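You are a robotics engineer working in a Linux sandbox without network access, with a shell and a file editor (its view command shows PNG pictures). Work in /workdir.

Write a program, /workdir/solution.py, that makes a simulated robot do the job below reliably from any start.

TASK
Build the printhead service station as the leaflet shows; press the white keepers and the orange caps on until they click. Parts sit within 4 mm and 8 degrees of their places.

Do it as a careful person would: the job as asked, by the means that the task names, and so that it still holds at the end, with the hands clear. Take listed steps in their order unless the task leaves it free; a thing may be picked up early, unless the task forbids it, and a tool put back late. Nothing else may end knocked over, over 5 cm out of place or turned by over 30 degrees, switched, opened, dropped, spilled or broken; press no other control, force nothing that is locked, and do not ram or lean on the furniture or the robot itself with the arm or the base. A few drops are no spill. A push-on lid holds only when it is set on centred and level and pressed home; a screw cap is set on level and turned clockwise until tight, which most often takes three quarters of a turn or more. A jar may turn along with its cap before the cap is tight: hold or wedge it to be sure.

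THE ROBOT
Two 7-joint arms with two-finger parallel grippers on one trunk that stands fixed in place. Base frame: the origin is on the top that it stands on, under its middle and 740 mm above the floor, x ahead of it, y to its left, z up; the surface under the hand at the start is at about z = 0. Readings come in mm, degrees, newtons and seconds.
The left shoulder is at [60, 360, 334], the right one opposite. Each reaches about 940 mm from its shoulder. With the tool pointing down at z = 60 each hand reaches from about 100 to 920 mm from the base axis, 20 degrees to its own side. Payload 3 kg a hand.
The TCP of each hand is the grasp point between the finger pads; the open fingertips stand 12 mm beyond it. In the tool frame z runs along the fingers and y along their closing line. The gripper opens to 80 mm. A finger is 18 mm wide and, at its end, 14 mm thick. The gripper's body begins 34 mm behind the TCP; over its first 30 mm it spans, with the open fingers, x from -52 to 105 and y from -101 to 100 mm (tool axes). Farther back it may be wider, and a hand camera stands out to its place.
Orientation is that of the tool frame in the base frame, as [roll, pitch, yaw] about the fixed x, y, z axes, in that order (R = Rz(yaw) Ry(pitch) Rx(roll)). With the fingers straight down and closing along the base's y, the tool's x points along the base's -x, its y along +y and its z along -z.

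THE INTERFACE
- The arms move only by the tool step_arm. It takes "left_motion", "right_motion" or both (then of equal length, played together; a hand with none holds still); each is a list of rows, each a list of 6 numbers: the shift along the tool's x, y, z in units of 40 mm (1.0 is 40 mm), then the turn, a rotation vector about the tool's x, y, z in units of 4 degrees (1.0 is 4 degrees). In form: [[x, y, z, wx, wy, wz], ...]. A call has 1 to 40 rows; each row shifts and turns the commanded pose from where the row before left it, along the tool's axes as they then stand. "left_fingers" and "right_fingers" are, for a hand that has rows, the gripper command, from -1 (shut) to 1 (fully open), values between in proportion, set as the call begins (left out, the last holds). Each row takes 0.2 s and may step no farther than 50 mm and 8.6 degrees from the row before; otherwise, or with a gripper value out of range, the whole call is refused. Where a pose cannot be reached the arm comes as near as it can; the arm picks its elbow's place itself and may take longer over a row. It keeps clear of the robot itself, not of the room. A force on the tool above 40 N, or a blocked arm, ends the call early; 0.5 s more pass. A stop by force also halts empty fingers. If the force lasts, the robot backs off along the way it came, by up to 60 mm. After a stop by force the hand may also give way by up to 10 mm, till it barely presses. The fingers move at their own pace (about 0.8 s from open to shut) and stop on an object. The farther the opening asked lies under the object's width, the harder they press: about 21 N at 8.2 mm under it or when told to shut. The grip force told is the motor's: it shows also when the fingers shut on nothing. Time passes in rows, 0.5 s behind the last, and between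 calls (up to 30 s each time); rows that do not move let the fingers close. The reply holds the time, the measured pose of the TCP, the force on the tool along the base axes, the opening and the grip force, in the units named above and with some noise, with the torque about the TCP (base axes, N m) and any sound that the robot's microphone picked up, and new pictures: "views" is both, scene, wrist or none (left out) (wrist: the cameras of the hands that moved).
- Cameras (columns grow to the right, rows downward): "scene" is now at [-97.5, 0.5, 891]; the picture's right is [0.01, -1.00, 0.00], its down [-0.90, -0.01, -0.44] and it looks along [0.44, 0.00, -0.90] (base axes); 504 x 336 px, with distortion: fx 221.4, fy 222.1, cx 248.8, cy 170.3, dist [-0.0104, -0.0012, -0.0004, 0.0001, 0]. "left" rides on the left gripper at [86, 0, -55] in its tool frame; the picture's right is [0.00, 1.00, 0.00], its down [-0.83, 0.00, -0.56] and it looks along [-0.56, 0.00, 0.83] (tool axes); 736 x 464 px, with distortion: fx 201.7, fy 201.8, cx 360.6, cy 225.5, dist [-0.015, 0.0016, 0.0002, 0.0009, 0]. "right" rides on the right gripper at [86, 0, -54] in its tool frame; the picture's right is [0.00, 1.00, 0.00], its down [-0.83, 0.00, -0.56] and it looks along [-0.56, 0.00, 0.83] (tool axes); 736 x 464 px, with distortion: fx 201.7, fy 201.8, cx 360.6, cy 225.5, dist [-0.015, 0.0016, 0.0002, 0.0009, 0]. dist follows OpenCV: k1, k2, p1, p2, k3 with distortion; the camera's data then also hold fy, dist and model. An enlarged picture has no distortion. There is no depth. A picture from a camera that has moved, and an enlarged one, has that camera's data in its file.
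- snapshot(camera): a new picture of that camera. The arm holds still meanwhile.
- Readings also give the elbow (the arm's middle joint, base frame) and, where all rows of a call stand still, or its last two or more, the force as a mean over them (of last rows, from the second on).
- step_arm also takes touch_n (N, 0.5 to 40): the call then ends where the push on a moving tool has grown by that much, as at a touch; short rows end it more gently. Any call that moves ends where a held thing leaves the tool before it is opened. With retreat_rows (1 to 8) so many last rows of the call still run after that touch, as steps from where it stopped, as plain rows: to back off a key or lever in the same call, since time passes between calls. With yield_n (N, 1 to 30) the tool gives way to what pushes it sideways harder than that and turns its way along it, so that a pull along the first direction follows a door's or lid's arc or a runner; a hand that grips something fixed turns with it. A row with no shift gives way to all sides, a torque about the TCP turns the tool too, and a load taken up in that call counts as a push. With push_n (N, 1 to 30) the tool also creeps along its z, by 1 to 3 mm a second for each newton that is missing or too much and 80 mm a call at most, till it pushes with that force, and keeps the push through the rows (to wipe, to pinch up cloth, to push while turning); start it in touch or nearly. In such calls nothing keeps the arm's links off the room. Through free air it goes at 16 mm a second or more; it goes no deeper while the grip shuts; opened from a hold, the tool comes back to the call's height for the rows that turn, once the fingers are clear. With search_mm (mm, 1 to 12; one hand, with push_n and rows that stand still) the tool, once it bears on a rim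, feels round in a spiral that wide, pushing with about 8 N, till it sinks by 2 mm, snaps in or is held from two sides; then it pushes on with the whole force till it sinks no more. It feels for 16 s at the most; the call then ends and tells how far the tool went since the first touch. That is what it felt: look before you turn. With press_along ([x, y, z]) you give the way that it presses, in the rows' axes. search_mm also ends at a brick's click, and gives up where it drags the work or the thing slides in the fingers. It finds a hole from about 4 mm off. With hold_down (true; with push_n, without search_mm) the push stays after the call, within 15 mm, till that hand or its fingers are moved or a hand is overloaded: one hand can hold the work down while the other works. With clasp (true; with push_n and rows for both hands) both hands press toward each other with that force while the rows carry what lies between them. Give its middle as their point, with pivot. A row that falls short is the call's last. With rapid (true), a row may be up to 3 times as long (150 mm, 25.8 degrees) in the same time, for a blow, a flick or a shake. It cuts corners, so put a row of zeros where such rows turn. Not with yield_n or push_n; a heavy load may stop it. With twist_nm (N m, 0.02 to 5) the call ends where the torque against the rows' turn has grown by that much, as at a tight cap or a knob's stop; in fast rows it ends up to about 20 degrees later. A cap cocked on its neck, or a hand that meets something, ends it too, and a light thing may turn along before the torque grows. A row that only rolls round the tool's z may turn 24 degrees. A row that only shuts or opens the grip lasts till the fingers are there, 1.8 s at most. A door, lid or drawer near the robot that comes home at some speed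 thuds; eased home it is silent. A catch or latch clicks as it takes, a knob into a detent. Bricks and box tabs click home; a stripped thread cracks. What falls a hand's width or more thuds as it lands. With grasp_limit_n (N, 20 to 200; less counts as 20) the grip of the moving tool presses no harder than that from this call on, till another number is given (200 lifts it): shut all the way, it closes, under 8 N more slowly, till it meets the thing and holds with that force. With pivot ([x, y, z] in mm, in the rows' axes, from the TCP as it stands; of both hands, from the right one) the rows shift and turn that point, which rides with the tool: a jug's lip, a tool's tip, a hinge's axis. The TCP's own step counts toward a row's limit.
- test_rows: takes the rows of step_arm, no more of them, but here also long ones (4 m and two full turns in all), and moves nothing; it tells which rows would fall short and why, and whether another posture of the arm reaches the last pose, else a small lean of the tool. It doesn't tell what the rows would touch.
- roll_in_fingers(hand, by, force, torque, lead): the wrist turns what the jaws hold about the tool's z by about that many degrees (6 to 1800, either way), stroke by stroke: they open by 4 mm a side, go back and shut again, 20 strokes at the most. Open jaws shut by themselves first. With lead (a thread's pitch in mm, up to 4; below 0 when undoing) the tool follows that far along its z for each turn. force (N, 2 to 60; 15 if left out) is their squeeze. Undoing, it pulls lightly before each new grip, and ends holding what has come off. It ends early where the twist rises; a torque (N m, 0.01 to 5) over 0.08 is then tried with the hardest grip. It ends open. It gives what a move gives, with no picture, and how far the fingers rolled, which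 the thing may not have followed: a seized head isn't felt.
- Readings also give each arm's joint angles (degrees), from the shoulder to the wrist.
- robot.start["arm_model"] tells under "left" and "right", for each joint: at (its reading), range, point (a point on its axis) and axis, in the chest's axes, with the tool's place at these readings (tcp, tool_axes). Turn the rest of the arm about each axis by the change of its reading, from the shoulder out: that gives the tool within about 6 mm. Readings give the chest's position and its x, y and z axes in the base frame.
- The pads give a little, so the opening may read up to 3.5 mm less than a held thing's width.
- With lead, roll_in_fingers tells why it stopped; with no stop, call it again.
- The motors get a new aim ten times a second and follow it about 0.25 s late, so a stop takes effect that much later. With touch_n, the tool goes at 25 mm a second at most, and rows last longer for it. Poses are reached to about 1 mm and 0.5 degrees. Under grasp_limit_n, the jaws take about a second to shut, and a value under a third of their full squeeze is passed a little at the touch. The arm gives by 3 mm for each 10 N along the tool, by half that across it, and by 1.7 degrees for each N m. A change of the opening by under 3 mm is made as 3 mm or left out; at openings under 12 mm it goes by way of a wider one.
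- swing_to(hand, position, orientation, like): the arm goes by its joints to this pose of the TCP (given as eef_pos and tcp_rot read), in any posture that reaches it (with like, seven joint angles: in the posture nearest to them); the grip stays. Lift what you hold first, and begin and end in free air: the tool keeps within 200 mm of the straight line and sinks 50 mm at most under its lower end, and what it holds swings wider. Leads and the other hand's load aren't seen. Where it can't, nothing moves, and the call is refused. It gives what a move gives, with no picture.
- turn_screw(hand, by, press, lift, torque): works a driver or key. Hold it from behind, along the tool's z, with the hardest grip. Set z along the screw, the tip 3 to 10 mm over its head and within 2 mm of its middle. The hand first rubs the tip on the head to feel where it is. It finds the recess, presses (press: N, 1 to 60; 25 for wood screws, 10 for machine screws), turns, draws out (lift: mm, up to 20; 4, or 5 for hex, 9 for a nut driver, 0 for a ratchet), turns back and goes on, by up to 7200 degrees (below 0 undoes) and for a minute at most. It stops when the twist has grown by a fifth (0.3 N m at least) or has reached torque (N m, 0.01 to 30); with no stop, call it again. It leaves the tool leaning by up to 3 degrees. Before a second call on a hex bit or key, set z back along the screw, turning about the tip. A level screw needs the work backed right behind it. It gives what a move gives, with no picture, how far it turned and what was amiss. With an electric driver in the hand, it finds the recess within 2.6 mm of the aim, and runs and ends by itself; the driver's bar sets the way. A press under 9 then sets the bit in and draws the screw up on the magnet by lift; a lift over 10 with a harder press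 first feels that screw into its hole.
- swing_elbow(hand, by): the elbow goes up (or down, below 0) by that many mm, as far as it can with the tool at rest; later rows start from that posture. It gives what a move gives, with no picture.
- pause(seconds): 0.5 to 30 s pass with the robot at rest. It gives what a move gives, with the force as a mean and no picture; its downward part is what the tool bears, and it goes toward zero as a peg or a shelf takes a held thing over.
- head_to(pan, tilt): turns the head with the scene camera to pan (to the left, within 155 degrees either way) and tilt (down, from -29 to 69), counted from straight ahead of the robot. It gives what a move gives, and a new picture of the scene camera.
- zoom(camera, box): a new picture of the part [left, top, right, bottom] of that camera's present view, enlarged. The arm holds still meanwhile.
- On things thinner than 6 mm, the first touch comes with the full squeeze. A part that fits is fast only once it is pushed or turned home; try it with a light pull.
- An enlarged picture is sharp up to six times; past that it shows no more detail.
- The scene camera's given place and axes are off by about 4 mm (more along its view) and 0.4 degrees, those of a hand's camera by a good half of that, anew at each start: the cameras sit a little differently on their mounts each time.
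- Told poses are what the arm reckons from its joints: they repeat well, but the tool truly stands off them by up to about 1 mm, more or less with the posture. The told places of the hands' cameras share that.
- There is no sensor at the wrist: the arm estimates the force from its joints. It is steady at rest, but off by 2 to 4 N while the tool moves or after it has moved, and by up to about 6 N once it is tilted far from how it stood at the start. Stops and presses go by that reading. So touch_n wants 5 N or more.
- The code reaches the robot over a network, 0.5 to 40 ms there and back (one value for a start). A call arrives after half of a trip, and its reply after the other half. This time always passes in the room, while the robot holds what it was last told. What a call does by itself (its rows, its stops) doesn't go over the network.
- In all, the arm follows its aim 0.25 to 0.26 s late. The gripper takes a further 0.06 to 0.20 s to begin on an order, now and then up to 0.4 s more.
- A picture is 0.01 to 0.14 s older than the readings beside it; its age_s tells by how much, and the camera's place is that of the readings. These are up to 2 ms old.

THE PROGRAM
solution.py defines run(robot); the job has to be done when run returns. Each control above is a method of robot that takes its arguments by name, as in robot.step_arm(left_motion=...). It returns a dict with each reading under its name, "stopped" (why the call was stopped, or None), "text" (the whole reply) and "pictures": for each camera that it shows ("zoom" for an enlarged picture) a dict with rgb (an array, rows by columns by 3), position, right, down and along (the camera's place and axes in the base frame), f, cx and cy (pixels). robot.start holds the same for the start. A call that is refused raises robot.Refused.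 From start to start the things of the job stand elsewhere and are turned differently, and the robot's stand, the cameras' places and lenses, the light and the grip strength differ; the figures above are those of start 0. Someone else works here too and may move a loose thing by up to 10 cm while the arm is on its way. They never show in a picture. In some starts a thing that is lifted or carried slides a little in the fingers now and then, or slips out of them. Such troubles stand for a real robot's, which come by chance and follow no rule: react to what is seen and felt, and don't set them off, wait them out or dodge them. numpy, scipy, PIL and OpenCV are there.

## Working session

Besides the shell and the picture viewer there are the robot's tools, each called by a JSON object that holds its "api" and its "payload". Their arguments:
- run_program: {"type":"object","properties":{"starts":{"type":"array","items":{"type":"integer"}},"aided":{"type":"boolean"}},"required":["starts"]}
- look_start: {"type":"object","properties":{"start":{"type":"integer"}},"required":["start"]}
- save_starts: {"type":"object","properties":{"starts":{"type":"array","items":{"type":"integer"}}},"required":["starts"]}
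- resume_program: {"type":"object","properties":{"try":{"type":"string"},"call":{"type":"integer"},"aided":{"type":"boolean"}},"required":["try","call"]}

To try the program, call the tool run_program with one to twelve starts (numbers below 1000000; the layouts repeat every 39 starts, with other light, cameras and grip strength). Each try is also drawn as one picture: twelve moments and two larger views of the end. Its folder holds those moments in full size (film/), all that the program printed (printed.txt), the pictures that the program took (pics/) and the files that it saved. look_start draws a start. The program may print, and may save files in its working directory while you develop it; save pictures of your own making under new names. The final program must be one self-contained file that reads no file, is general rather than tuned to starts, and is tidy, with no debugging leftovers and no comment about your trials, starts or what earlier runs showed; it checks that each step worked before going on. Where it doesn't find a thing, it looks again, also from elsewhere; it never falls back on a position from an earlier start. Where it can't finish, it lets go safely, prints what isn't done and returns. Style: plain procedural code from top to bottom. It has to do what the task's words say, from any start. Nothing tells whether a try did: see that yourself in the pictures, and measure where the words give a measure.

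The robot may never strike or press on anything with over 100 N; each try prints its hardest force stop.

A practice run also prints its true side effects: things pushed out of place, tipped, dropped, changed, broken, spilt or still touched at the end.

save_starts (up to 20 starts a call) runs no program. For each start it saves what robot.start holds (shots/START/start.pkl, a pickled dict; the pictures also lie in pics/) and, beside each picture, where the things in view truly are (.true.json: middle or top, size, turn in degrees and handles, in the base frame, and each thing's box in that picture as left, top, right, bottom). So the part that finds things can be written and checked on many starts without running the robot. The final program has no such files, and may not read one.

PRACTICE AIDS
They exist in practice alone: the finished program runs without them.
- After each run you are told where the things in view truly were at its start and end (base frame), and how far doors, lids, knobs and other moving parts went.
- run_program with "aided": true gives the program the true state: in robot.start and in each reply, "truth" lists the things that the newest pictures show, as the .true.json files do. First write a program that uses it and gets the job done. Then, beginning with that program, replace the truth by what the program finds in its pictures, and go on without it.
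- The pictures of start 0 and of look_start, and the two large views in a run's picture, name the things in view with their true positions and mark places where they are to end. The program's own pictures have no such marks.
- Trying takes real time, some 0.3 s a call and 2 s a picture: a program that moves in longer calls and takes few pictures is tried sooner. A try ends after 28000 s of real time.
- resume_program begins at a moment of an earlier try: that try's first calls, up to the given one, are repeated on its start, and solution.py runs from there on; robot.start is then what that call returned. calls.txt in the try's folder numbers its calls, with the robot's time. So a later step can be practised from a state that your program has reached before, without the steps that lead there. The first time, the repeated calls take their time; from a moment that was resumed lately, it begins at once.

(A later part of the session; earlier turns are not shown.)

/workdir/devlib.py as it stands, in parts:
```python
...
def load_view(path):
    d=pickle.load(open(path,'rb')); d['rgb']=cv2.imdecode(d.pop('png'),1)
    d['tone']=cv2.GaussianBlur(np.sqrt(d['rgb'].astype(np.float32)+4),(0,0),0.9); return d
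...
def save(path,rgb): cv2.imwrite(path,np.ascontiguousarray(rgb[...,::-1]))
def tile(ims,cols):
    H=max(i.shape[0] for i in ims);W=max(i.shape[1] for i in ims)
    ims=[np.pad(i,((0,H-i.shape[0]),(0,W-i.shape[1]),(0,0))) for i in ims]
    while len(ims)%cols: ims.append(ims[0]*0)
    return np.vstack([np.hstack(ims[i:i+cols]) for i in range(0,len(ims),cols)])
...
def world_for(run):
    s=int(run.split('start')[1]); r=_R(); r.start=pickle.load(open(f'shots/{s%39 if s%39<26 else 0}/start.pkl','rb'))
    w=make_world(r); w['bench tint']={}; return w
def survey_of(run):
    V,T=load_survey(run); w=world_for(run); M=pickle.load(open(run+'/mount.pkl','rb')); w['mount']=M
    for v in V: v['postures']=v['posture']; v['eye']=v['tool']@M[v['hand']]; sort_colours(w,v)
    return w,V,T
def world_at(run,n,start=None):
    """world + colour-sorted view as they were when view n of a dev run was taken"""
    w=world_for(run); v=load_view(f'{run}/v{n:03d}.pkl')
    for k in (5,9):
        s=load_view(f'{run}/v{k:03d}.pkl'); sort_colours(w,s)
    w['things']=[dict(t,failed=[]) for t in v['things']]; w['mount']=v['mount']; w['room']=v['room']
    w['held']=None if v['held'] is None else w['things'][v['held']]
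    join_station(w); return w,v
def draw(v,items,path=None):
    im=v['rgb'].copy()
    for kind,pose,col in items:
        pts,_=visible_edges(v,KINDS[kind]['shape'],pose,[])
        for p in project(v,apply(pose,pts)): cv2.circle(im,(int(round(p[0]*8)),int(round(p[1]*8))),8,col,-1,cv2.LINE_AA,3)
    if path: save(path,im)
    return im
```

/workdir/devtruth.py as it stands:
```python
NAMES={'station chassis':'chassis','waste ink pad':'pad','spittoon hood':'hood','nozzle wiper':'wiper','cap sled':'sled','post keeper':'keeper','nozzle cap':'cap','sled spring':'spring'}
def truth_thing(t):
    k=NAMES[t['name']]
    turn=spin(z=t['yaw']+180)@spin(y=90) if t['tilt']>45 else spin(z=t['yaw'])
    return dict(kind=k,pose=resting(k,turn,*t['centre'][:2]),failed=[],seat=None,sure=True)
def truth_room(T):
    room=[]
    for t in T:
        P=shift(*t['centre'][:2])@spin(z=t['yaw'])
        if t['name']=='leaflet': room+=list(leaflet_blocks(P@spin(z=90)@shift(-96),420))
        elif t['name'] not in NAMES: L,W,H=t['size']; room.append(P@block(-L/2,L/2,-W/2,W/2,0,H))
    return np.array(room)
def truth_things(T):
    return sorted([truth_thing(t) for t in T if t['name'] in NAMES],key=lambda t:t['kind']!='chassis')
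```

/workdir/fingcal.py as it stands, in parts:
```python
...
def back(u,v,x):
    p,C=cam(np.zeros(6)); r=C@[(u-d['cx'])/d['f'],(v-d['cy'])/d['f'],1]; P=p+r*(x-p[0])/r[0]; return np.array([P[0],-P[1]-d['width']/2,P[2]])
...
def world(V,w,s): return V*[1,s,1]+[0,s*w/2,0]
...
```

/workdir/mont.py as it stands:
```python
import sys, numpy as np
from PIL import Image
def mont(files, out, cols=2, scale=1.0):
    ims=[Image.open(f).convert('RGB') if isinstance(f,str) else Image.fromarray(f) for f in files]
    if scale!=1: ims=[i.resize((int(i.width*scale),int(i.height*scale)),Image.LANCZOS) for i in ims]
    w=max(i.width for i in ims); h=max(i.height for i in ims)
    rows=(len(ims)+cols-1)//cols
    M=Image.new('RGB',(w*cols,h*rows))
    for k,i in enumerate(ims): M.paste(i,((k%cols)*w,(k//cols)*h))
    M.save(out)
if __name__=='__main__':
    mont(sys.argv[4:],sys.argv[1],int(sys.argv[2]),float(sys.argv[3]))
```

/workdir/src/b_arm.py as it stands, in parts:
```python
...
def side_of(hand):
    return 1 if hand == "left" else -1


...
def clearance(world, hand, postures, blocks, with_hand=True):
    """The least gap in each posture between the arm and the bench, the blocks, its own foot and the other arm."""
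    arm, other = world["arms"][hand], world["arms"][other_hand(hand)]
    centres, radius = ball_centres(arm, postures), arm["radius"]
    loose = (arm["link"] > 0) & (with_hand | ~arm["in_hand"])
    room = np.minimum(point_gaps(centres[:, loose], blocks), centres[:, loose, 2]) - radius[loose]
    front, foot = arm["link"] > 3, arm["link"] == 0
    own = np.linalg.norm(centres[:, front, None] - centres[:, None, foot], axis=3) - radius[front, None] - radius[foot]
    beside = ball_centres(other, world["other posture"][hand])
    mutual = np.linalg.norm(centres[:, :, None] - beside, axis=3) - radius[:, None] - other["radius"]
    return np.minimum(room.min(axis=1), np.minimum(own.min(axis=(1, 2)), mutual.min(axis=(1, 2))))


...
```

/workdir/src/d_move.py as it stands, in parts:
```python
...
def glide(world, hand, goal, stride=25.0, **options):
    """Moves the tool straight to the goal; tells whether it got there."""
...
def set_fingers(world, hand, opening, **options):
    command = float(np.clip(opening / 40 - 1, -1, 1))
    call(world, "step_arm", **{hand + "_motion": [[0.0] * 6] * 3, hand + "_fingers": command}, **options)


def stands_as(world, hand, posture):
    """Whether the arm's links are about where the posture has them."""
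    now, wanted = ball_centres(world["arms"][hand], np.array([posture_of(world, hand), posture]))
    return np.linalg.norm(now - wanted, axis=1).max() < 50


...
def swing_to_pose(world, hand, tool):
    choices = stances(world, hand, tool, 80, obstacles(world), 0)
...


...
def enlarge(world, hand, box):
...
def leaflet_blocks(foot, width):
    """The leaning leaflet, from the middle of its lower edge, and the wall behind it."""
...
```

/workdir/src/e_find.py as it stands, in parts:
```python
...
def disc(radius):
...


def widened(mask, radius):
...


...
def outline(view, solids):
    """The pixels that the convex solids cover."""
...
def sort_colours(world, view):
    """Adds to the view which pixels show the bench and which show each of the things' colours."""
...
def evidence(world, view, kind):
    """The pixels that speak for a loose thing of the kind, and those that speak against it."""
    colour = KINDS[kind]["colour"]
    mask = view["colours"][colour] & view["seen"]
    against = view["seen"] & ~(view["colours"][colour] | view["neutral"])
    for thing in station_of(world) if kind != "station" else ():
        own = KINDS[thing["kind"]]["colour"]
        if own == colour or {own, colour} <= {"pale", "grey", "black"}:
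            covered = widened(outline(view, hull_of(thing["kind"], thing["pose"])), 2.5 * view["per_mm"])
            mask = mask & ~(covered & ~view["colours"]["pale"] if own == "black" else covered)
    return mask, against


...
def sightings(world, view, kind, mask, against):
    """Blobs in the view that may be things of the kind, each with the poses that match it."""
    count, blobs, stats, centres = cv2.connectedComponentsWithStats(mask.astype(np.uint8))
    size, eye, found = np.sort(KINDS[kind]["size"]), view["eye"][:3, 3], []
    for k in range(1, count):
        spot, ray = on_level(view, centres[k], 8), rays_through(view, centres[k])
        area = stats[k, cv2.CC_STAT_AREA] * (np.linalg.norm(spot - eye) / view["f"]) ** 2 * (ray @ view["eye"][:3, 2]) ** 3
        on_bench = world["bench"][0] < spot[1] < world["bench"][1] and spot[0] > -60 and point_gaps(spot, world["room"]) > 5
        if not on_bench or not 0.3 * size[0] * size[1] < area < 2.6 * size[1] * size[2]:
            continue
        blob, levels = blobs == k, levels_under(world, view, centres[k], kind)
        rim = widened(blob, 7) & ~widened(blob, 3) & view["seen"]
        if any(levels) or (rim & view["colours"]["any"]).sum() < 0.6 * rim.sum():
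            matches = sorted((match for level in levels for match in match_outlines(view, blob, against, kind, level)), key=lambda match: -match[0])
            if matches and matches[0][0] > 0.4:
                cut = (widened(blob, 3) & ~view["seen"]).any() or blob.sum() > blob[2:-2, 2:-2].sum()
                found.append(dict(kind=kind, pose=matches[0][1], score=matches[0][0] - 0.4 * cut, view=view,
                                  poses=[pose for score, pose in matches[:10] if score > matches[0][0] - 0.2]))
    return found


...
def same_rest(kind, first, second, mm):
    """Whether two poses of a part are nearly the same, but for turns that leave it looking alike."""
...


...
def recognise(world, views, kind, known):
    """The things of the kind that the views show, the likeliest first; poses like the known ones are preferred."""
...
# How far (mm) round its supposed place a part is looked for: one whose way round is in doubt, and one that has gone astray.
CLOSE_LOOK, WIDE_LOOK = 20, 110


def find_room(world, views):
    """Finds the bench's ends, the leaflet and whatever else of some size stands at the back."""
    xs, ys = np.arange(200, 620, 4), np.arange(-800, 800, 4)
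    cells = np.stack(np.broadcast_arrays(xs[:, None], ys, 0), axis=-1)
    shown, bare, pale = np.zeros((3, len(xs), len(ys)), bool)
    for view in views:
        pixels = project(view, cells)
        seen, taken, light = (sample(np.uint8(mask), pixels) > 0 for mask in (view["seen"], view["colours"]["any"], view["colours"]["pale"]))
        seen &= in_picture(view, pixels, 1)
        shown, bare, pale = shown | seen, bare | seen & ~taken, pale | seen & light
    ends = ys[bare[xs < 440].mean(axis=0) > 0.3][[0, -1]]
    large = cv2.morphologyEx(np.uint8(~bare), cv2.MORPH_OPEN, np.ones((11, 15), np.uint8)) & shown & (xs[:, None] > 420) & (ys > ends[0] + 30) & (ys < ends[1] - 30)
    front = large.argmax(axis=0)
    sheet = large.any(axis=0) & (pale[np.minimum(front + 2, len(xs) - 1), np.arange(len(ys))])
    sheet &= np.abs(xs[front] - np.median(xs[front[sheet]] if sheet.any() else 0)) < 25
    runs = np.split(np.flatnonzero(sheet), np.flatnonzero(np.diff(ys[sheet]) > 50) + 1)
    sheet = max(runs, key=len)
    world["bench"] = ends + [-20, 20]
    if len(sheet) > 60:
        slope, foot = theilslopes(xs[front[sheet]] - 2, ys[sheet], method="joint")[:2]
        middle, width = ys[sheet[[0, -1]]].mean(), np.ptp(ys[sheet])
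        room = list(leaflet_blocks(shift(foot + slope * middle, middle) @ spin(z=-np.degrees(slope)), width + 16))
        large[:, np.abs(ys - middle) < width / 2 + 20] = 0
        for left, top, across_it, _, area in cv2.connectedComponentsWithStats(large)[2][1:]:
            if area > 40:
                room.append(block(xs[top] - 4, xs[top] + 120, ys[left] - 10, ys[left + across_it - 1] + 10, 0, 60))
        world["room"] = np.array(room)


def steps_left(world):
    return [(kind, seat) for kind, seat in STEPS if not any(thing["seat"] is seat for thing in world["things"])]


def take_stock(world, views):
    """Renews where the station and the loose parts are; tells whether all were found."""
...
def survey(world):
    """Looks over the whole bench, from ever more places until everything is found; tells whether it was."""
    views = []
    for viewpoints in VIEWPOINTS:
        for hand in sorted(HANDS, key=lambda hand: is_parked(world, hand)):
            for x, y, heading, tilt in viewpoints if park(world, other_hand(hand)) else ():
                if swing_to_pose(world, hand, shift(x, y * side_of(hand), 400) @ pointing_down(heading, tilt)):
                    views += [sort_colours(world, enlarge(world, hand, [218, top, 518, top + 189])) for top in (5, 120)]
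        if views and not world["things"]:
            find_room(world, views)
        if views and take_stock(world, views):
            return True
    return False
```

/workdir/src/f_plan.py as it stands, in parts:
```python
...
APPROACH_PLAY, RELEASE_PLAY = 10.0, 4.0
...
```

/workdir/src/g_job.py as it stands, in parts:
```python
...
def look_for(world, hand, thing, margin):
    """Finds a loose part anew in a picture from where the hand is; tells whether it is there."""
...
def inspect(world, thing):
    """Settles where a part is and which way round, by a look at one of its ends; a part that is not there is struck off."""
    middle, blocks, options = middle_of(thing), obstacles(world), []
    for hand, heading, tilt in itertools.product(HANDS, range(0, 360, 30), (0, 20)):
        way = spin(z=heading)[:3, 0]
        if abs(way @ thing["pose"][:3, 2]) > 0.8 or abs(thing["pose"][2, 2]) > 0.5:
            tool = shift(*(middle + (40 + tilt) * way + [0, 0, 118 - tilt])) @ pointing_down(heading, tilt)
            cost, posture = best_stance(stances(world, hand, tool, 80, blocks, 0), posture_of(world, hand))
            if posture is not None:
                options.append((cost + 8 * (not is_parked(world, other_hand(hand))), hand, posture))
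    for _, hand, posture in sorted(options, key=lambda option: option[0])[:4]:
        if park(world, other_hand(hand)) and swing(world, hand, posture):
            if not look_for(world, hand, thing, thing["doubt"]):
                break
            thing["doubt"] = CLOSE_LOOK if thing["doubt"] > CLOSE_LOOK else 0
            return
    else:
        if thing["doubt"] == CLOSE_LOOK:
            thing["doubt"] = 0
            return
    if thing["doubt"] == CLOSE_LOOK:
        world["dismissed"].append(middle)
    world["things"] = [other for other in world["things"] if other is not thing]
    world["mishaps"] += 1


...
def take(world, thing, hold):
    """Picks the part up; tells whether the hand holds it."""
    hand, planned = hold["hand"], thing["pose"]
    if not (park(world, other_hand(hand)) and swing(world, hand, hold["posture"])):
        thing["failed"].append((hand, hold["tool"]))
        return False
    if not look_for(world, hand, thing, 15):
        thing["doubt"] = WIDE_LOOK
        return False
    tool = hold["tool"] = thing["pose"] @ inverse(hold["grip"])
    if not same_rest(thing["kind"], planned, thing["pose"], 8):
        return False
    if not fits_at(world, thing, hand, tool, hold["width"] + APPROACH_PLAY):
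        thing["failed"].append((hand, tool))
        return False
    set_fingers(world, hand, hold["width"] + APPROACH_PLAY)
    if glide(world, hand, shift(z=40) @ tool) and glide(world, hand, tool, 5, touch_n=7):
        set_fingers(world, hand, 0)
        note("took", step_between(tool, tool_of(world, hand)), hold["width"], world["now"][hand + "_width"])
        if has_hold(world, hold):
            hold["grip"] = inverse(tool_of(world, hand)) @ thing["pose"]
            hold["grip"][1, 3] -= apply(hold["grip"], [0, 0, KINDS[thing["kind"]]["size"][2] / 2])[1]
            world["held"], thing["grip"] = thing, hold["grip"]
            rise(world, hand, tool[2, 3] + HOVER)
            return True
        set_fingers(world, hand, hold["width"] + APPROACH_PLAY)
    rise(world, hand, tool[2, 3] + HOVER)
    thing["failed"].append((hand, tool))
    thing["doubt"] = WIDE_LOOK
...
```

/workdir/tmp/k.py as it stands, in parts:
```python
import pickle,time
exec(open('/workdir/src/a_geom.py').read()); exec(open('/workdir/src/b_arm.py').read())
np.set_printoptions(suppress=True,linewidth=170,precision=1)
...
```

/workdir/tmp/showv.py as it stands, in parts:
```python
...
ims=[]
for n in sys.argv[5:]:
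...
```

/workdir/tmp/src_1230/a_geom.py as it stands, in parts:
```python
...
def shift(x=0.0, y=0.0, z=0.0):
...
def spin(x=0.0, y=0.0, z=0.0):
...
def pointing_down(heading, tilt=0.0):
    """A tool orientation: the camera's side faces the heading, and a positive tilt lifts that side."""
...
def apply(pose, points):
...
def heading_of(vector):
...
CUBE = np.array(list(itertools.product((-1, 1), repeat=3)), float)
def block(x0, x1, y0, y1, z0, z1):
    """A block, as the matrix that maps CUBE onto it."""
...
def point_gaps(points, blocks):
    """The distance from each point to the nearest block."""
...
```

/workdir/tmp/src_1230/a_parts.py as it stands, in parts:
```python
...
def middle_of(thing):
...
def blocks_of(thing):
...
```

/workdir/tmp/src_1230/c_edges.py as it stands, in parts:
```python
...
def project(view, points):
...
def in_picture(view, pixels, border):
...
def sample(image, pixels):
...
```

```bash
cd /workdir; python3 - <<'EOF'
def sub(path, old, new, count=1):
    s=open(path).read(); assert s.count(old)>=1, (path, old[:60]); open(path,'w').write(s.replace(old,new,count))
e='src/e_find.py'
s=open(e).read()
a=s.index('def find_room('); b=s.index('def steps_left(')
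s=s[:a]+'''def map_bench(views):
    """For a grid over the bench: the cells that some view shows, that some view shows bare, and that some view shows pale."""
    shown, bare, pale = np.zeros((3, len(GRID_X), len(GRID_Y)), bool)
    for view in views:
        pixels = project(view, GRID)
        seen, taken, light = (sample(np.uint8(mask), pixels) > 0 for mask in (view["seen"], view["colours"]["any"], view["colours"]["pale"]))
        seen &= in_picture(view, pixels, 1)
        shown, bare, pale = shown | seen, bare | seen & ~taken, pale | seen & light
    return shown, bare, pale


def large_patches(world, shown, covered):
    """The cells at the back of the bench that lie under things of some size."""
    at_back = (GRID[..., 0] > 420) & (GRID_Y > world["bench"][0] + 50) & (GRID_Y < world["bench"][1] - 50)
    return cv2.morphologyEx(np.uint8(covered), cv2.MORPH_OPEN, np.ones((11, 15), np.uint8)) & shown & at_back


def find_leaflet(world, shown, bare, pale):
    """Finds the bench's ends and the lower edge of the leaflet."""
    world["bench"] = GRID_Y[bare[GRID_X < 440].mean(axis=0) > 0.3][[0, -1]] + [-20, 20]
    large = large_patches(world, shown, ~bare)
    front = large.argmax(axis=0)
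    sheet = large.any(axis=0) & pale[np.minimum(front + 2, len(GRID_X) - 1), np.arange(len(GRID_Y))]
    sheet &= np.abs(GRID_X[front] - np.median(GRID_X[front[sheet]] if sheet.any() else 0)) < 25
    sheet = max(np.split(np.flatnonzero(sheet), np.flatnonzero(np.diff(GRID_Y[sheet]) > 100) + 1), key=len)
    if len(sheet) > 60:
        slope, foot = theilslopes(GRID_X[front[sheet]] - 2, GRID_Y[sheet], method="joint")[:2]
        middle, width = GRID_Y[sheet[[0, -1]]].mean(), np.ptp(GRID_Y[sheet])
        world["room"] = leaflet_blocks(shift(foot + slope * middle, middle) @ spin(z=-np.degrees(slope)), width + 16)


def find_bystanders(world, shown, bare):
    """Adds to the room whatever else of some size stands at the back."""
    known = np.concatenate([world["room"][:2], *(blocks_of(thing) for thing in world["things"])])
    large = large_patches(world, shown, ~bare & (point_gaps(GRID, known) > 10))
    others = [block(GRID_X[top] - 4, GRID_X[top] + 120, GRID_Y[left] - 10, GRID_Y[left + across_it - 1] + 10, 0, 60)
              for left, top, across_it, _, area in cv2.connectedComponentsWithStats(large)[2][1:] if area > 40]
    world["room"] = np.array([*world["room"][:2], *others])


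'''+s[b:]
s=s.replace('''CLOSE_LOOK, WIDE_LOOK = 20, 110
''','''CLOSE_LOOK, WIDE_LOOK = 20, 110
GRID_X, GRID_Y = np.arange(200, 620, 4), np.arange(-800, 800, 4)
GRID = np.stack(np.broadcast_arrays(GRID_X[:, None], GRID_Y, 0), axis=-1)
''')
s=s.replace('''                if swing_to_pose(world, hand, shift(x, y * side_of(hand), 400) @ pointing_down(heading, tilt)):
                    views += [sort_colours(world, enlarge(world, hand, [218, top, 518, top + 189])) for top in (5, 120)]
        if views and not world["things"]:
            find_room(world, views)
        if views and take_stock(world, views):
            return True
    return False''','''                if swing_to_pose(world, hand, shift(x, y * side_of(hand), 400) @ pointing_down(heading, tilt)):
                    open_wide(world, hand)
                    views += [sort_colours(world, enlarge(world, hand, [218, top, 518, top + 189])) for top in (5, 120)]
        if views:
            shown, bare, pale = map_bench(views)
            find_leaflet(world, shown, bare, pale)
            complete = take_stock(world, views)
            find_bystanders(world, shown, bare)
            if complete:
                return True
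    return False''')
s=s.replace('point_gaps(spot, world["room"]) > 5','point_gaps(spot, world["room"][:2]) > 2')
s=s.replace('''    mask = view["colours"][colour] & view["seen"]
    against = view["seen"] & ~(view["colours"][colour] | view["neutral"])
''','''    mask = view["colours"][colour] & view["seen"]
    against = view["seen"] & ~(view["colours"][colour] | view["neutral"])
    leaflet = outline(view, apply(world["room"][:1], CUBE))
    if leaflet.any():
        thick = cv2.morphologyEx(np.uint8(mask & ~leaflet), cv2.MORPH_OPEN, disc(3 * view["per_mm"])) > 0
        mask = mask & (thick | ~widened(leaflet, 6 * view["per_mm"]))
''')
open(e,'w').write(s)
sub('src/d_move.py','''def stands_as(''','''def open_wide(world, hand):
    if world["now"][hand + "_width"] < 75:
        set_fingers(world, hand, 80)


def stands_as(''')
g='src/g_job.py'
sub(g,'''            if not look_for(world, hand, thing, thing["doubt"]):
                break''','''            open_wide(world, hand)
            if not look_for(world, hand, thing, thing["doubt"]):
                break''')
sub(g,'''    if not look_for(world, hand, thing, 15):
        thing["doubt"] = WIDE_LOOK
        return False
''','''    set_fingers(world, hand, hold["width"] + APPROACH_PLAY)
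    if not look_for(world, hand, thing, 15):
        thing["failed"].append((hand, hold["tool"]))
        thing["doubt"] = WIDE_LOOK
        return False
''')
sub(g,'''    set_fingers(world, hand, hold["width"] + APPROACH_PLAY)
    if glide(world, hand, shift(z=40) @ tool) and''','''    if glide(world, hand, shift(z=40) @ tool) and''')
sub('src/b_arm.py','- radius[:, None] - other["radius"]\n','- radius[:, None] - other["radius"] - 15\n')
EOF
cat > tmp/det3.py <<'EOF'
exec(open('/workdir/devlib.py').read())
def check(w,T):
    truth=truth_things(T); o=''; worst=0
    for t in truth:
        m=[s for s in w['things'] if s['kind']==t['kind'] and np.linalg.norm((middle_of(s)-middle_of(t))[:2])<15]
        if not m: o+=' MISS-'+t['kind']; continue
        p=m[0]['pose']; k=t['kind']; worst=max(worst,np.linalg.norm((middle_of(m[0])-middle_of(t))[:2]))
        if not(same_rest('station' if k=='chassis' else k,p,t['pose'],20) or (k=='cap' and same_rest(k,p@shift(z=18)@spin(x=180),t['pose'],20))): o+=' WRONG-%s(%.1f,%.1f)'%(k,p[2,2],p[2,0])
    return 'n=%d worst %.0fmm'%(len(w['things']),worst)+o
for run in sorted(glob.glob('runs/012_*')) if len(sys.argv)<2 else sys.argv[1:]:
    t0=time.time()
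    if os.path.exists(run+'/truth.pkl'): w,V,T=survey_of(run)
    else:
        w=world_for(run); V=[sort_colours(w,load_view(f'{run}/v{n:03d}.pkl')) for n in range(5,13)]; T=None
    sh,ba,pa=map_bench(V); find_leaflet(w,sh,ba,pa); ok=take_stock(w,V); find_bystanders(w,sh,ba)
    f=lambda b:apply(b,[-1,0,-1])[:2].round().tolist()
    print(run[5:],'%.0fs'%(time.time()-t0),ok,check(w,T) if T else len(w['things']),'leaf',f(w['room'][0]),round(2*np.linalg.norm(w['room'][0][:3,1])),round(heading_of(w['room'][0][:,1])),'true',T and [(f(b),round(heading_of(b[:,1]))) for b in truth_room(T) if 200<np.linalg.norm(b[:3,1])<220],'others',[(f(b),round(2*b[1,1])) for b in w['room'][2:]],flush=True)
EOF
sed -i '1s/^/import os\n/' tmp/det3.py; (python3 tmp/det3.py runs/012_* > tmp/o1.txt 2>&1 & python3 tmp/det3.py runs/019_* runs/018_* runs/016_* runs/015_start25 > tmp/o2.txt 2>&1; wait); cat tmp/o1.txt tmp/o2.txt | cut -c1-220
```

```text
012_start0 35s True n=14 worst 1mm leaf [466.0, -74.0] 428 90 true [([464.0, -75.0], 90)] others [([520.0, 394.0], 144), ([548.0, -90.0], 480)]
012_start1 29s True n=14 worst 1mm leaf [514.0, 126.0] 428 90 true [([514.0, 125.0], 90)] others [([544.0, 538.0], 168)]
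012_start10 33s True n=14 worst 3mm leaf [500.0, -30.0] 428 87 true [([498.0, -30.0], 87)] others [([564.0, 380.0], 84), ([568.0, 504.0], 116)]
012_start16 32s True n=14 worst 2mm leaf [458.0, 14.0] 428 91 true [([457.0, 11.0], 91)] others [([520.0, 488.0], 164), ([540.0, 14.0], 432)]
012_start18 31s True n=14 worst 4mm leaf [518.0, 70.0] 428 90 true [([514.0, 75.0], 90)] others [([560.0, 436.0], 100), ([556.0, 562.0], 96)]
012_start21 36s True n=14 worst 2mm leaf [451.0, 36.0] 424 92 true [([450.0, 29.0], 92)] others [([520.0, 454.0], 232), ([532.0, 60.0], 508)]
012_start23 34s True n=14 worst 2mm leaf [486.0, -80.0] 432 87 true [([485.0, -79.0], 87)] others [([564.0, -130.0], 336), ([568.0, 398.0], 120)]
012_start25 37s True n=14 worst 3mm WRONG-keeper(-1.0,-0.0) leaf [514.0, 72.0] 432 90 true [([514.0, 75.0], 90)] others [([556.0, 454.0], 120)]
012_start3 31s True n=14 worst 2mm leaf [514.0, 26.0] 428 90 true [([514.0, 25.0], 90)] others [([560.0, 394.0], 96)]
012_start4 32s True n=14 worst 2mm leaf [515.0, 64.0] 432 89 true [([512.0, 64.0], 89)] others [([556.0, 502.0], 216)]
012_start7 43s True n=14 worst 3mm leaf [514.0, -126.0] 428 90 true [([514.0, -125.0], 90)] others []
012_start9 24s True n=14 worst 2mm leaf [509.0, 2.0] 428 88 true [([508.0, 4.0], 88)] others [([572.0, 440.0], 172)]
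019_start11 29s True 14 leaf [514.0, 76.0] 424 90 true None others [([556.0, 546.0], 128)]
019_start12 33s True 14 leaf [518.0, -74.0] 428 90 true None others [([568.0, 388.0], 148)]
019_start15 29s True 14 leaf [466.0, 26.0] 428 90 true None others [([516.0, 482.0], 168), ([548.0, 22.0], 440)]
019_start8 29s True 14 leaf [504.0, -8.0] 424 88 true None others [([568.0, 550.0], 136), ([584.0, -18.0], 360)]
018_start24 28s True 14 leaf [514.0, -124.0] 432 90 true None others [([568.0, 352.0], 116)]
018_start6 43s True 14 leaf [518.0, 114.0] 404 90 true None others [([580.0, 584.0], 44)]
016_start1 31s True 14 leaf [514.0, 128.0] 424 90 true None others [([556.0, 582.0], 88)]
016_start13 30s True 14 leaf [514.0, -20.0] 424 90 true None others [([572.0, 428.0], 172)]
015_start25 29s True 14 leaf [514.0, 74.0] 428 90 true None others [([568.0, 552.0], 132)]
```

```bash
cd /workdir; for s in 12 15; do echo == $s; grep -h "EXP\|PLAN\|SURVEY\|PUSH\|INSPECT\|PUT BACK\|FELL\|seated\|seen\|took" runs/019_start$s/log.txt | cut -c1-130 | awk '/EXP drop spring/{exit} f||/EXP drop/{f=1;print}' | head -40; done; echo; for r in runs/01[3-9]*; do awk -v r=$r '/FELL|PUSH/{f=1} /PLAN/{f=0} /INSPECT .* 110/{if(!f) print r, $0}' $r/log.txt; done | sort | uniq -c
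```

```text
== 12
    EXP drop pad [-51.93 -63.34   0.  ]
    FELL
    INSPECT pad 110
      seen pad [286.22 120.89  14.  ] [0. 0. 1.] [(1.54, 0.81), (1.42, 0.8), (1.23, 0.56), (1.23, 0.57), (1.09, 0.44), (1.1, 0.45)
    INSPECT pad 20
    SURVEY
      seen station [218.21 -61.91  21.  ] [ 0. -0.  1.] [(1.49, 0.74), (1.18, 0.42), (1.49, 0.74)]
      seen station [ 220.1 -724.8   21. ] [0. 0. 1.] [(0.67, 0.34), (0.56, 0.32)]
      seen pad [286.22 120.4   14.  ] [ 0. -0.  1.] [(1.64, 0.78), (1.54, 0.79), (1.16, 0.62), (1.16, 0.63), (1.07, 0.51), (1.07, 
      seen pad [314.31 283.87  14.  ] [-0.  0.  1.] [(0.71, 0.68), (0.58, 0.67), (0.44, 0.59), (0.45, 0.6), (0.26, 0.61), (0.26, 0
      seen pad [261.57 -88.39  19.74] [0.11 0.04 0.99] [(-0.07, 0.36), (-0.05, 0.36), (-0.17, 0.36), (-0.15, 0.38), (0.24, 0.3), (
      seen pad [  -5.62 -255.7    18.  ] [-1.  0. -0.] [(-0.27, 0.13), (-0.23, 0.18), (0.08, 0.12), (0.07, 0.12)]
      seen hood [305.61 279.81  17.  ] [-0.  0.  1.] [(1.65, 0.8), (1.41, 0.71), (1.33, 0.77), (1.32, 0.76), (1.29, 0.78), (1.24, 
      seen hood [286.22 120.77  32.4 ] [ 0. -1. -0.] [(0.49, 0.64), (0.5, 0.65), (0.58, 0.64), (0.59, 0.64)]
      seen spring [ 438.19 -128.04   10.  ] [-0.  0.  1.] [(1.54, 0.85), (1.4, 0.85), (0.95, 0.78), (0.95, 0.77), (1.53, 0.85)]
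      seen spring [302.77  44.11  10.  ] [-0.  0.  1.] [(1.43, 0.82), (1.29, 0.82), (1.43, 0.83)]
      seen spring [ 434.78 -399.06   10.  ] [0. 0. 1.] [(0.71, 0.73), (0.6, 0.73), (0.6, 0.74), (0.61, 0.74)]
      seen spring [ 309.99 -222.27   10.  ] [ 0. -0.  1.] [(0.74, 0.68), (0.63, 0.68)]
      seen spring [311.02 -57.79  51.77] [0.04 0.09 1.  ] [(1.26, 0.67), (1.15, 0.67), (1.36, 0.67), (1.22, 0.65)]
      seen spring [310.28 -57.58  51.85] [0.07 0.08 0.99] [(1.28, 0.7), (1.16, 0.67), (1.38, 0.71), (1.24, 0.67)]
      seen spring [312.53 248.29   6.  ] [-1. -0. -0.] [(0.46, 0.68), (0.46, 0.67)]
      seen spring [318.84 -47.82  46.57] [-1.    0.   -0.06] [(1.04, 0.32), (1.04, 0.46), (1.17, 0.5), (1.08, 0.54), (0.95, 0.36),
      seen spring [113.78 447.61   6.  ] [-1.  0. -0.] [(-0.15, 0.1), (-0.15, 0.1)]
      seen wiper [436.3  208.05  15.5 ] [ 0. -0.  1.] [(1.33, 0.83), (0.94, 0.82), (0.92, 0.63), (1.01, 0.74), (1.32, 0.84)]
      seen wiper [153.73  80.79  15.5 ] [ 0. -0.  1.] [(1.29, 0.82), (0.97, 0.78), (1.29, 0.82)]
      seen wiper [567.09 292.02  15.5 ] [-0. -0.  1.] [(0.4, 0.61), (0.32, 0.54), (0.52, 0.56), (0.5, 0.55), (0.46, 0.59), (0.37, 
      seen wiper [633.72 548.55  15.5 ] [ 0. -0.  1.] [(0.63, 0.45), (0.46, 0.38), (0.32, 0.43), (0.57, 0.51), (0.67, 0.51), (0.53
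      seen sled [381.48 -31.62   5.5 ] [-0. -0.  1.] [(1.51, 0.79), (1.37, 0.83), (1.51, 0.79)]
      seen keeper [302.27  45.81   7.  ] [0. 0. 1.] [(0.47, 0.74), (0.43, 0.69), (0.13, 0.68), (0.12, 0.62)]
      seen keeper [ 436.48 -402.31    7.  ] [0. 0. 1.] [(1.66, 0.83), (1.53, 0.86), (1.39, 0.82), (1.35, 0.79), (1.66, 0.83)]
      seen keeper [ 309.61 -224.17    7.  ] [0. 0. 1.] [(1.37, 0.78), (1.56, 0.79), (1.2, 0.71), (1.18, 0.68)]
      seen keeper [ 439.87 -127.16    7.  ] [-0. -0.  1.] [(0.6, 0.78), (0.53, 0.71), (0.38, 0.72), (0.37, 0.73)]
      seen keeper [316.25 -55.4   48.97] [-0.08 -0.01  1.  ] [(0.67, 0.69), (0.5, 0.59), (0.7, 0.57), (0.56, 0.52), (0.46, 0.5), (
      seen keeper [112.57 443.27   7.  ] [-0. -0. -1.] [(-0.56, 0.1), (-0.64, 0.06), (-0.41, 0.09), (-0.49, 0.08)]
      seen cap [ 267.   -395.34    6.5 ] [ 1. -0.  0.] [(1.29, 0.72), (1.46, 0.81), (0.57, 0.47), (1.03, 0.6), (1.46, 0.81)]
      seen cap [ 245.62 -170.17    6.5 ] [ 1.  0. -0.] [(1.33, 0.76), (1.51, 0.83), (0.6, 0.43), (1.01, 0.55), (1.51, 0.83)]
      seen cap [ 371.05 -326.54    6.5 ] [ 1. -0.  0.] [(1.34, 0.82), (1.5, 0.86), (0.52, 0.5), (1.03, 0.72), (1.5, 0.86)]
      seen cap [ 430.68 -303.27    6.5 ] [1. 0. 0.] [(1.32, 0.85), (1.46, 0.84), (0.6, 0.57), (1.02, 0.68), (1.47, 0.84)]
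    PLAN pad ('right', -1)
      seen pad [285.44 121.92  14.  ] [ 0. -0.  1.] [(1.59, 0.8), (1.43, 0.77), (0.99, 0.32), (1.0, 0.3), (0.99, 0.22), (0.99, 0.2
== 15
    EXP drop pad [-23.44 -11.21   0.  ]
    FELL
    INSPECT pad 110
      seen pad [301.85  93.98  20.07] [-0.01 -0.13  0.99] [(0.48, 0.49), (0.35, 0.45), (0.46, 0.52), (0.59, 0.58), (0.54, 0.52), (
    SURVEY
      seen station [286.17  12.1   21.  ] [-0. -0.  1.] [(1.49, 0.72), (1.22, 0.37), (1.49, 0.72)]
      seen station [566.27 131.96  21.  ] [ 0. -0.  1.] [(0.98, 0.3), (0.92, 0.26)]
      seen pad [289.7   94.39  34.1 ] [-0.02  0.01  1.  ] [(1.54, 0.7), (1.44, 0.7), (1.52, 0.62), (1.42, 0.64), (1.46, 0.83), (1.
      seen pad [392.09 105.64  14.  ] [-0. -0.  1.] [(0.67, 0.69), (0.56, 0.69), (0.44, 0.62), (0.44, 0.58), (0.27, 0.61), (0.28, 
      seen pad [299.96 -44.65  20.06] [-0.07  0.05  1.  ] [(0.28, 0.22), (0.3, 0.24), (0.33, 0.24), (0.34, 0.23), (0.44, 0.25), (0
      seen hood [290.65 101.97  37.91] [ 0.01 -1.   -0.04] [(0.56, 0.39), (0.41, 0.33), (0.62, 0.34), (0.51, 0.29), (0.58, 0.75), 
      seen hood [395.64  97.68  17.  ] [-0. -0.  1.] [(1.64, 0.81), (1.33, 0.67), (1.24, 0.61), (1.29, 0.68), (1.22, 0.73), (1.16,
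      seen spring [ 326.65 -133.35   10.  ] [0. 0. 1.] [(1.25, 0.83), (1.09, 0.82), (1.22, 0.81)]
      seen spring [364.42 -77.07  10.  ] [ 0. -0.  1.] [(1.4, 0.78), (1.26, 0.78), (0.94, 0.75), (0.93, 0.74), (1.44, 0.76)]
      seen spring [196.65 108.43  10.  ] [-0.  0.  1.] [(0.59, 0.65), (0.48, 0.65)]
      seen spring [ 237.15 -296.52   10.  ] [-0. -0.  1.] [(0.48, 0.68), (0.37, 0.68)]
      seen spring [301.57 -60.59  11.88] [-1. -0. -0.] [(0.98, 0.13), (0.86, 0.13), (0.98, 0.21), (0.9, 0.1)]
      seen wiper [260.62 316.78  15.5 ] [ 0. -0.  1.] [(1.27, 0.79), (0.92, 0.82), (0.88, 0.65), (0.91, 0.68), (1.29, 0.81)]
      seen wiper [258.27 281.51  15.5 ] [0. 0. 1.] [(1.32, 0.76), (0.9, 0.75), (0.56, 0.61), (0.9, 0.61), (1.32, 0.77)]
      seen sled [ 142.14 -149.43    5.5 ] [-0.  0.  1.] [(1.5, 0.81), (1.33, 0.8), (1.5, 0.81)]
      seen keeper [ 236.45 -298.1     7.  ] [0. 0. 1.] [(1.53, 0.76), (1.35, 0.75), (1.19, 0.68), (1.19, 0.66), (1.53, 0.76)]
      seen keeper [195.85 108.3    7.  ] [0. 0. 1.] [(1.58, 0.75), (1.51, 0.77), (1.12, 0.66), (1.16, 0.71), (1.57, 0.75)]
      seen keeper [364.4  -75.44   7.  ] [ 0. -0.  1.] [(0.67, 0.79), (0.62, 0.81), (0.48, 0.75), (0.47, 0.74)]
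      seen keeper [ 324.97 -134.29    7.  ] [-0. -0.  1.] [(0.64, 0.77), (0.56, 0.77)]
      seen keeper [298.31 -60.    13.19] [ 0.   -0.01  1.  ] [(0.31, 0.09), (0.22, 0.1), (0.26, 0.14), (0.26, 0.13)]
      seen keeper [ -17.56 -545.68    7.  ] [ 1.  0. -0.] [(0.2, 0.07), (0.24, 0.07), (0.12, 0.02), (0.37, 0.02)]
      seen cap [ 208.22 -241.46    6.5 ] [-1. -0.  0.] [(1.48, 0.84), (1.33, 0.8), (0.61, 0.41), (1.17, 0.64), (1.47, 0.82)]
      seen cap [ 368.35 -328.44    6.5 ] [-1. -0. -0.] [(1.46, 0.8), (1.33, 0.8), (0.54, 0.49), (0.98, 0.63), (1.45, 0.81)]
      seen cap [ 276.82 -394.94    6.5 ] [ 1. -0. -0.] [(1.23, 0.68), (1.41, 0.81), (0.54, 0.5), (1.04, 0.63), (1.41, 0.81)]
      seen cap [ 360.18 -239.85    6.5 ] [-1. -0. -0.] [(1.46, 0.8), (1.29, 0.77), (0.57, 0.42), (0.98, 0.51), (1.46, 0.8)]
    INSPECT pad 20
      seen pad [291.12 101.69  20.38] [-0.03 -0.03  1.  ] [(1.27, 0.39), (1.16, 0.39), (1.21, 0.35), (1.19, 0.43), (1.12, 0.56), (
    PLAN pad ('right', -1)
      seen pad [289.73  99.14  22.92] [-0.06 -0.01  1.  ] [(1.28, 0.34), (1.14, 0.34), (0.7, 0.39), (0.71, 0.42), (0.85, 0.25), (0
    took [ 0.67  0.93  0.81  0.03 -0.1   0.12] 52.0 39.6
    PUT BACK
    PLAN pad ('right', -1)
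      seen pad [290.26  99.58  23.02] [-0.05  0.03  1.  ] [(0.72, 0.32), (0.63, 0.3), (1.26, 0.36), (1.17, 0.37), (1.1, 0.54), (1.
    PLAN pad ('right', -1)
      seen pad [290.39  98.35  25.09] [-0.07  0.    1.  ] [(1.3, 0.37), (1.17, 0.37), (0.99, 0.38), (0.71, 0.35), (1.11, 0.48), (1

      3 runs/014_start1     INSPECT pad 110
      5 runs/014_start25     INSPECT pad 110
      5 runs/019_start12     INSPECT spring 110
      2 runs/019_start15     INSPECT spring 110
      1 runs/019_start8     INSPECT hood 110
      1 runs/019_start8     INSPECT wiper 110
```

```bash
cd /workdir; grep -B7 -A8 "INSPECT .* 110" runs/019_start8/log.txt | grep -v "view\|step_ . {'[a-z]*_fingers" | cut -c1-140
```

```text
    seated [-0.61 -0.23  0.49  0.    0.   -0.06] 0.76
    PLAN hood ('right', -1)
  188   88.0 swing r  [391.1, 233.3, 240.6] F [-0.7, -0.6, -1.5] w 40.3 [  8  35  57 110 -37  35 -29]
  191   90.3 swing r  [382.6, 292.6, 93.4] F [0.4, -0.3, 1.2] w 40.3 [ 60  49   4  81  -4  51 -23]
      seen hood [335.55 346.28  24.4 ] [-1.  0. -0.] [(0.48, 0.24), (0.56, 0.5), (0.62, 0.28), (0.57, 0.19), (0.57, 0.18), (0.6, 0.31)]
    INSPECT hood 110
  202   94.7 swing r  [381.9, 252.9, 134.8] F [-0.6, 1.6, 0.4] w 40.3 [ 58  38   5  93  -4  49 -25]
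      seen hood [261.48 609.25  17.  ] [0. 0. 1.] [(0.98, 0.4), (0.82, 0.33), (0.69, 0.29), (0.67, 0.26), (0.65, 0.37), (0.66, 0.34)]
    INSPECT hood 20
  210   98.4 swing r  [579.7, -80.2, 265.1] F [1.1, 1.9, 0.3] w 40.3 [ 24   9   2 119  14  47 -16]
  214  101.0 swing r  [430.4, -519.5, 329.3] F [0.3, 0.2, 0.9] w 40.3 [-19 -25  -4 145  -2  60  -2]
  216  102.7 swing l  [230.9, 557.2, 115.1] F [0.9, -4.0, -0.4] w 79.9 [-43 -11  -9 168   2  43   8]
--
  466  224.0 step_ r  [325.7, 184.8, 92.8] F [0.4, 0.5, 0.3] w 16.2 
    seated [-1.97 -0.38  0.4   1.85 -1.52 -0.  ] 0.75
    PLAN wiper ('right', -1)
  471  226.0 swing r  [444.6, 196.4, 91.6] F [-1.7, 0.1, 0.8] w 16.2 [54 40  1 97 -1 43 31]
    INSPECT wiper 110
  479  229.8 swing r  [409.5, 176.0, 133.3] F [-0.1, 0.6, -0.4] w 16.2 [ 54  30   3 107  -2  42  28]
      seen wiper [430.42 150.34  15.5 ] [-0. -0.  1.] [(1.18, 0.77), (0.95, 0.66), (0.77, 0.5)]
      seen wiper [444.72 197.02  15.5 ] [-0.  0.  1.] [(1.22, 0.81), (0.94, 0.65), (0.68, 0.35), (0.77, 0.46), (0.91, 0.65), (1.22, 0.81)]
    PLAN wiper ('right', -1)
  485  232.7 swing r  [430.9, 149.1, 92.0] F [0.0, 0.5, 0.4] w 16.2 [ 53  33   1 109  -1  37  32]
      seen wiper [430.21 150.36  15.5 ] [0. 0. 1.] [(1.28, 0.73), (0.87, 0.41), (1.28, 0.73)]
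```

```bash
cd /workdir; grep -B2 -A22 "INSPECT hood 110" runs/019_start8/log.txt | grep "view\|seen hood\|INSP\|SURV" | cut -c1-120; grep -B2 "INSPECT wiper 110" runs/019_start8/log.txt | grep view; grep "seen hood" runs/019_start8/log.txt | cut -c1-100 | head -12
```

```text
    view 17
      seen hood [335.55 346.28  24.4 ] [-1.  0. -0.] [(0.48, 0.24), (0.56, 0.5), (0.62, 0.28), (0.57, 0.19), (0.57, 0.18
    INSPECT hood 110
    view 18
      seen hood [261.48 609.25  17.  ] [0. 0. 1.] [(0.98, 0.4), (0.82, 0.33), (0.69, 0.29), (0.67, 0.26), (0.65, 0.37), 
    INSPECT hood 20
    view 19
    SURVEY
    view 20
    view 21
    view 22
    view 23
    view 24
    view 25
    view 26
    view 27
    view 40
      seen hood [382.27 292.87  17.  ] [-0.  0.  1.] [(1.6, 0.79), (1.32, 0.67), (1.21, 0.64), (1.27
      seen hood [231.67 357.57  32.4 ] [0. 1. 0.] [(0.45, 0.72), (0.44, 0.71), (0.26, 0.6), (0.28, 0
      seen hood [335.55 346.28  24.4 ] [-1.  0. -0.] [(0.48, 0.24), (0.56, 0.5), (0.62, 0.28), (0.57
      seen hood [261.48 609.25  17.  ] [0. 0. 1.] [(0.98, 0.4), (0.82, 0.33), (0.69, 0.29), (0.67, 0
      seen hood [335.99 353.95  17.  ] [-0. -0.  1.] [(1.63, 0.82), (1.42, 0.74)]
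      seen hood [336.31 354.33  17.  ] [0. 0. 1.] [(1.6, 0.79), (1.34, 0.6), (0.92, 0.27), (0.83, 0.
```

```bash
cd /workdir; python3 tmp/showv.py tmp/a.png 4 0.45 runs/019_start8 17 18 19 40
```

```text
(no output)
```

View /workdir/tmp/a.png

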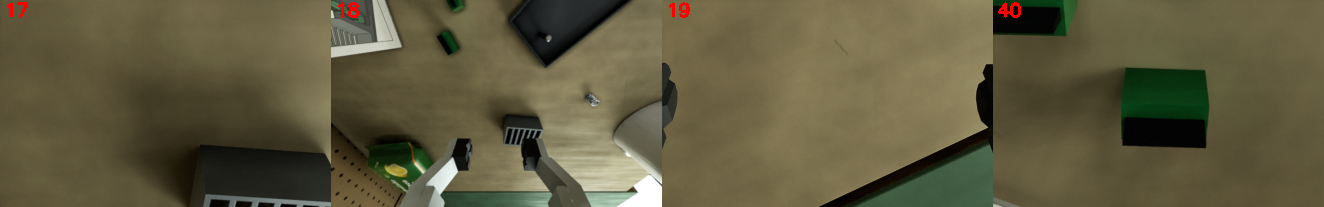

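```bash
cd /workdir; cat > tmp/dbg.py <<'EOF'
exec(open('/workdir/devlib.py').read())
def note(*a): print(*a)
def dbg(run,n,kind,mis=1):
    w,v=world_at(run,n); w['mishaps']=mis; sort_colours(w,v); m,ag=evidence(w,v,kind)
    im=v['rgb'].copy(); im[m]=im[m]//2+np.uint8([0,127,0]); im[~v['seen']]=im[~v['seen']]//2+np.uint8([0,0,127]); im[ag]=im[ag]*[1,0.8,0.8]
    f=recognise(w,[v],kind,[t['pose'] for t in w['things'] if t['kind']==kind and t['seat'] is None])
    return cv2.resize(np.hstack([im,draw(v,[(kind,t['pose'],(255,255,0)) for t in f[:2]])]),None,fx=0.45,fy=0.45,interpolation=cv2.INTER_AREA)
if __name__=='__main__':
    a=sys.argv[1:]; save('tmp/a.png',tile([dbg('runs/'+r,int(n),k) for r,n,k in zip(a[::3],a[1::3],a[2::3])],2))
EOF
python3 tmp/dbg.py 019_start8 18 hood 019_start8 40 wiper 019_start12 70 spring 2>&1 | cut -c1-200
```

```text
  seen hood [261.1  609.16  17.  ] [-0. -0.  1.] [(0.97, 0.4), (0.83, 0.35), (0.7, 0.31), (0.67, 0.26), (0.66, 0.38), (0.66, 0.34)]
  seen spring [ 493.67 -112.42    6.  ] [-1.  0. -0.] [(1.38, 0.68), (1.25, 0.68), (1.25, 0.58), (1.15, 0.58), (1.39, 0.68)]
```

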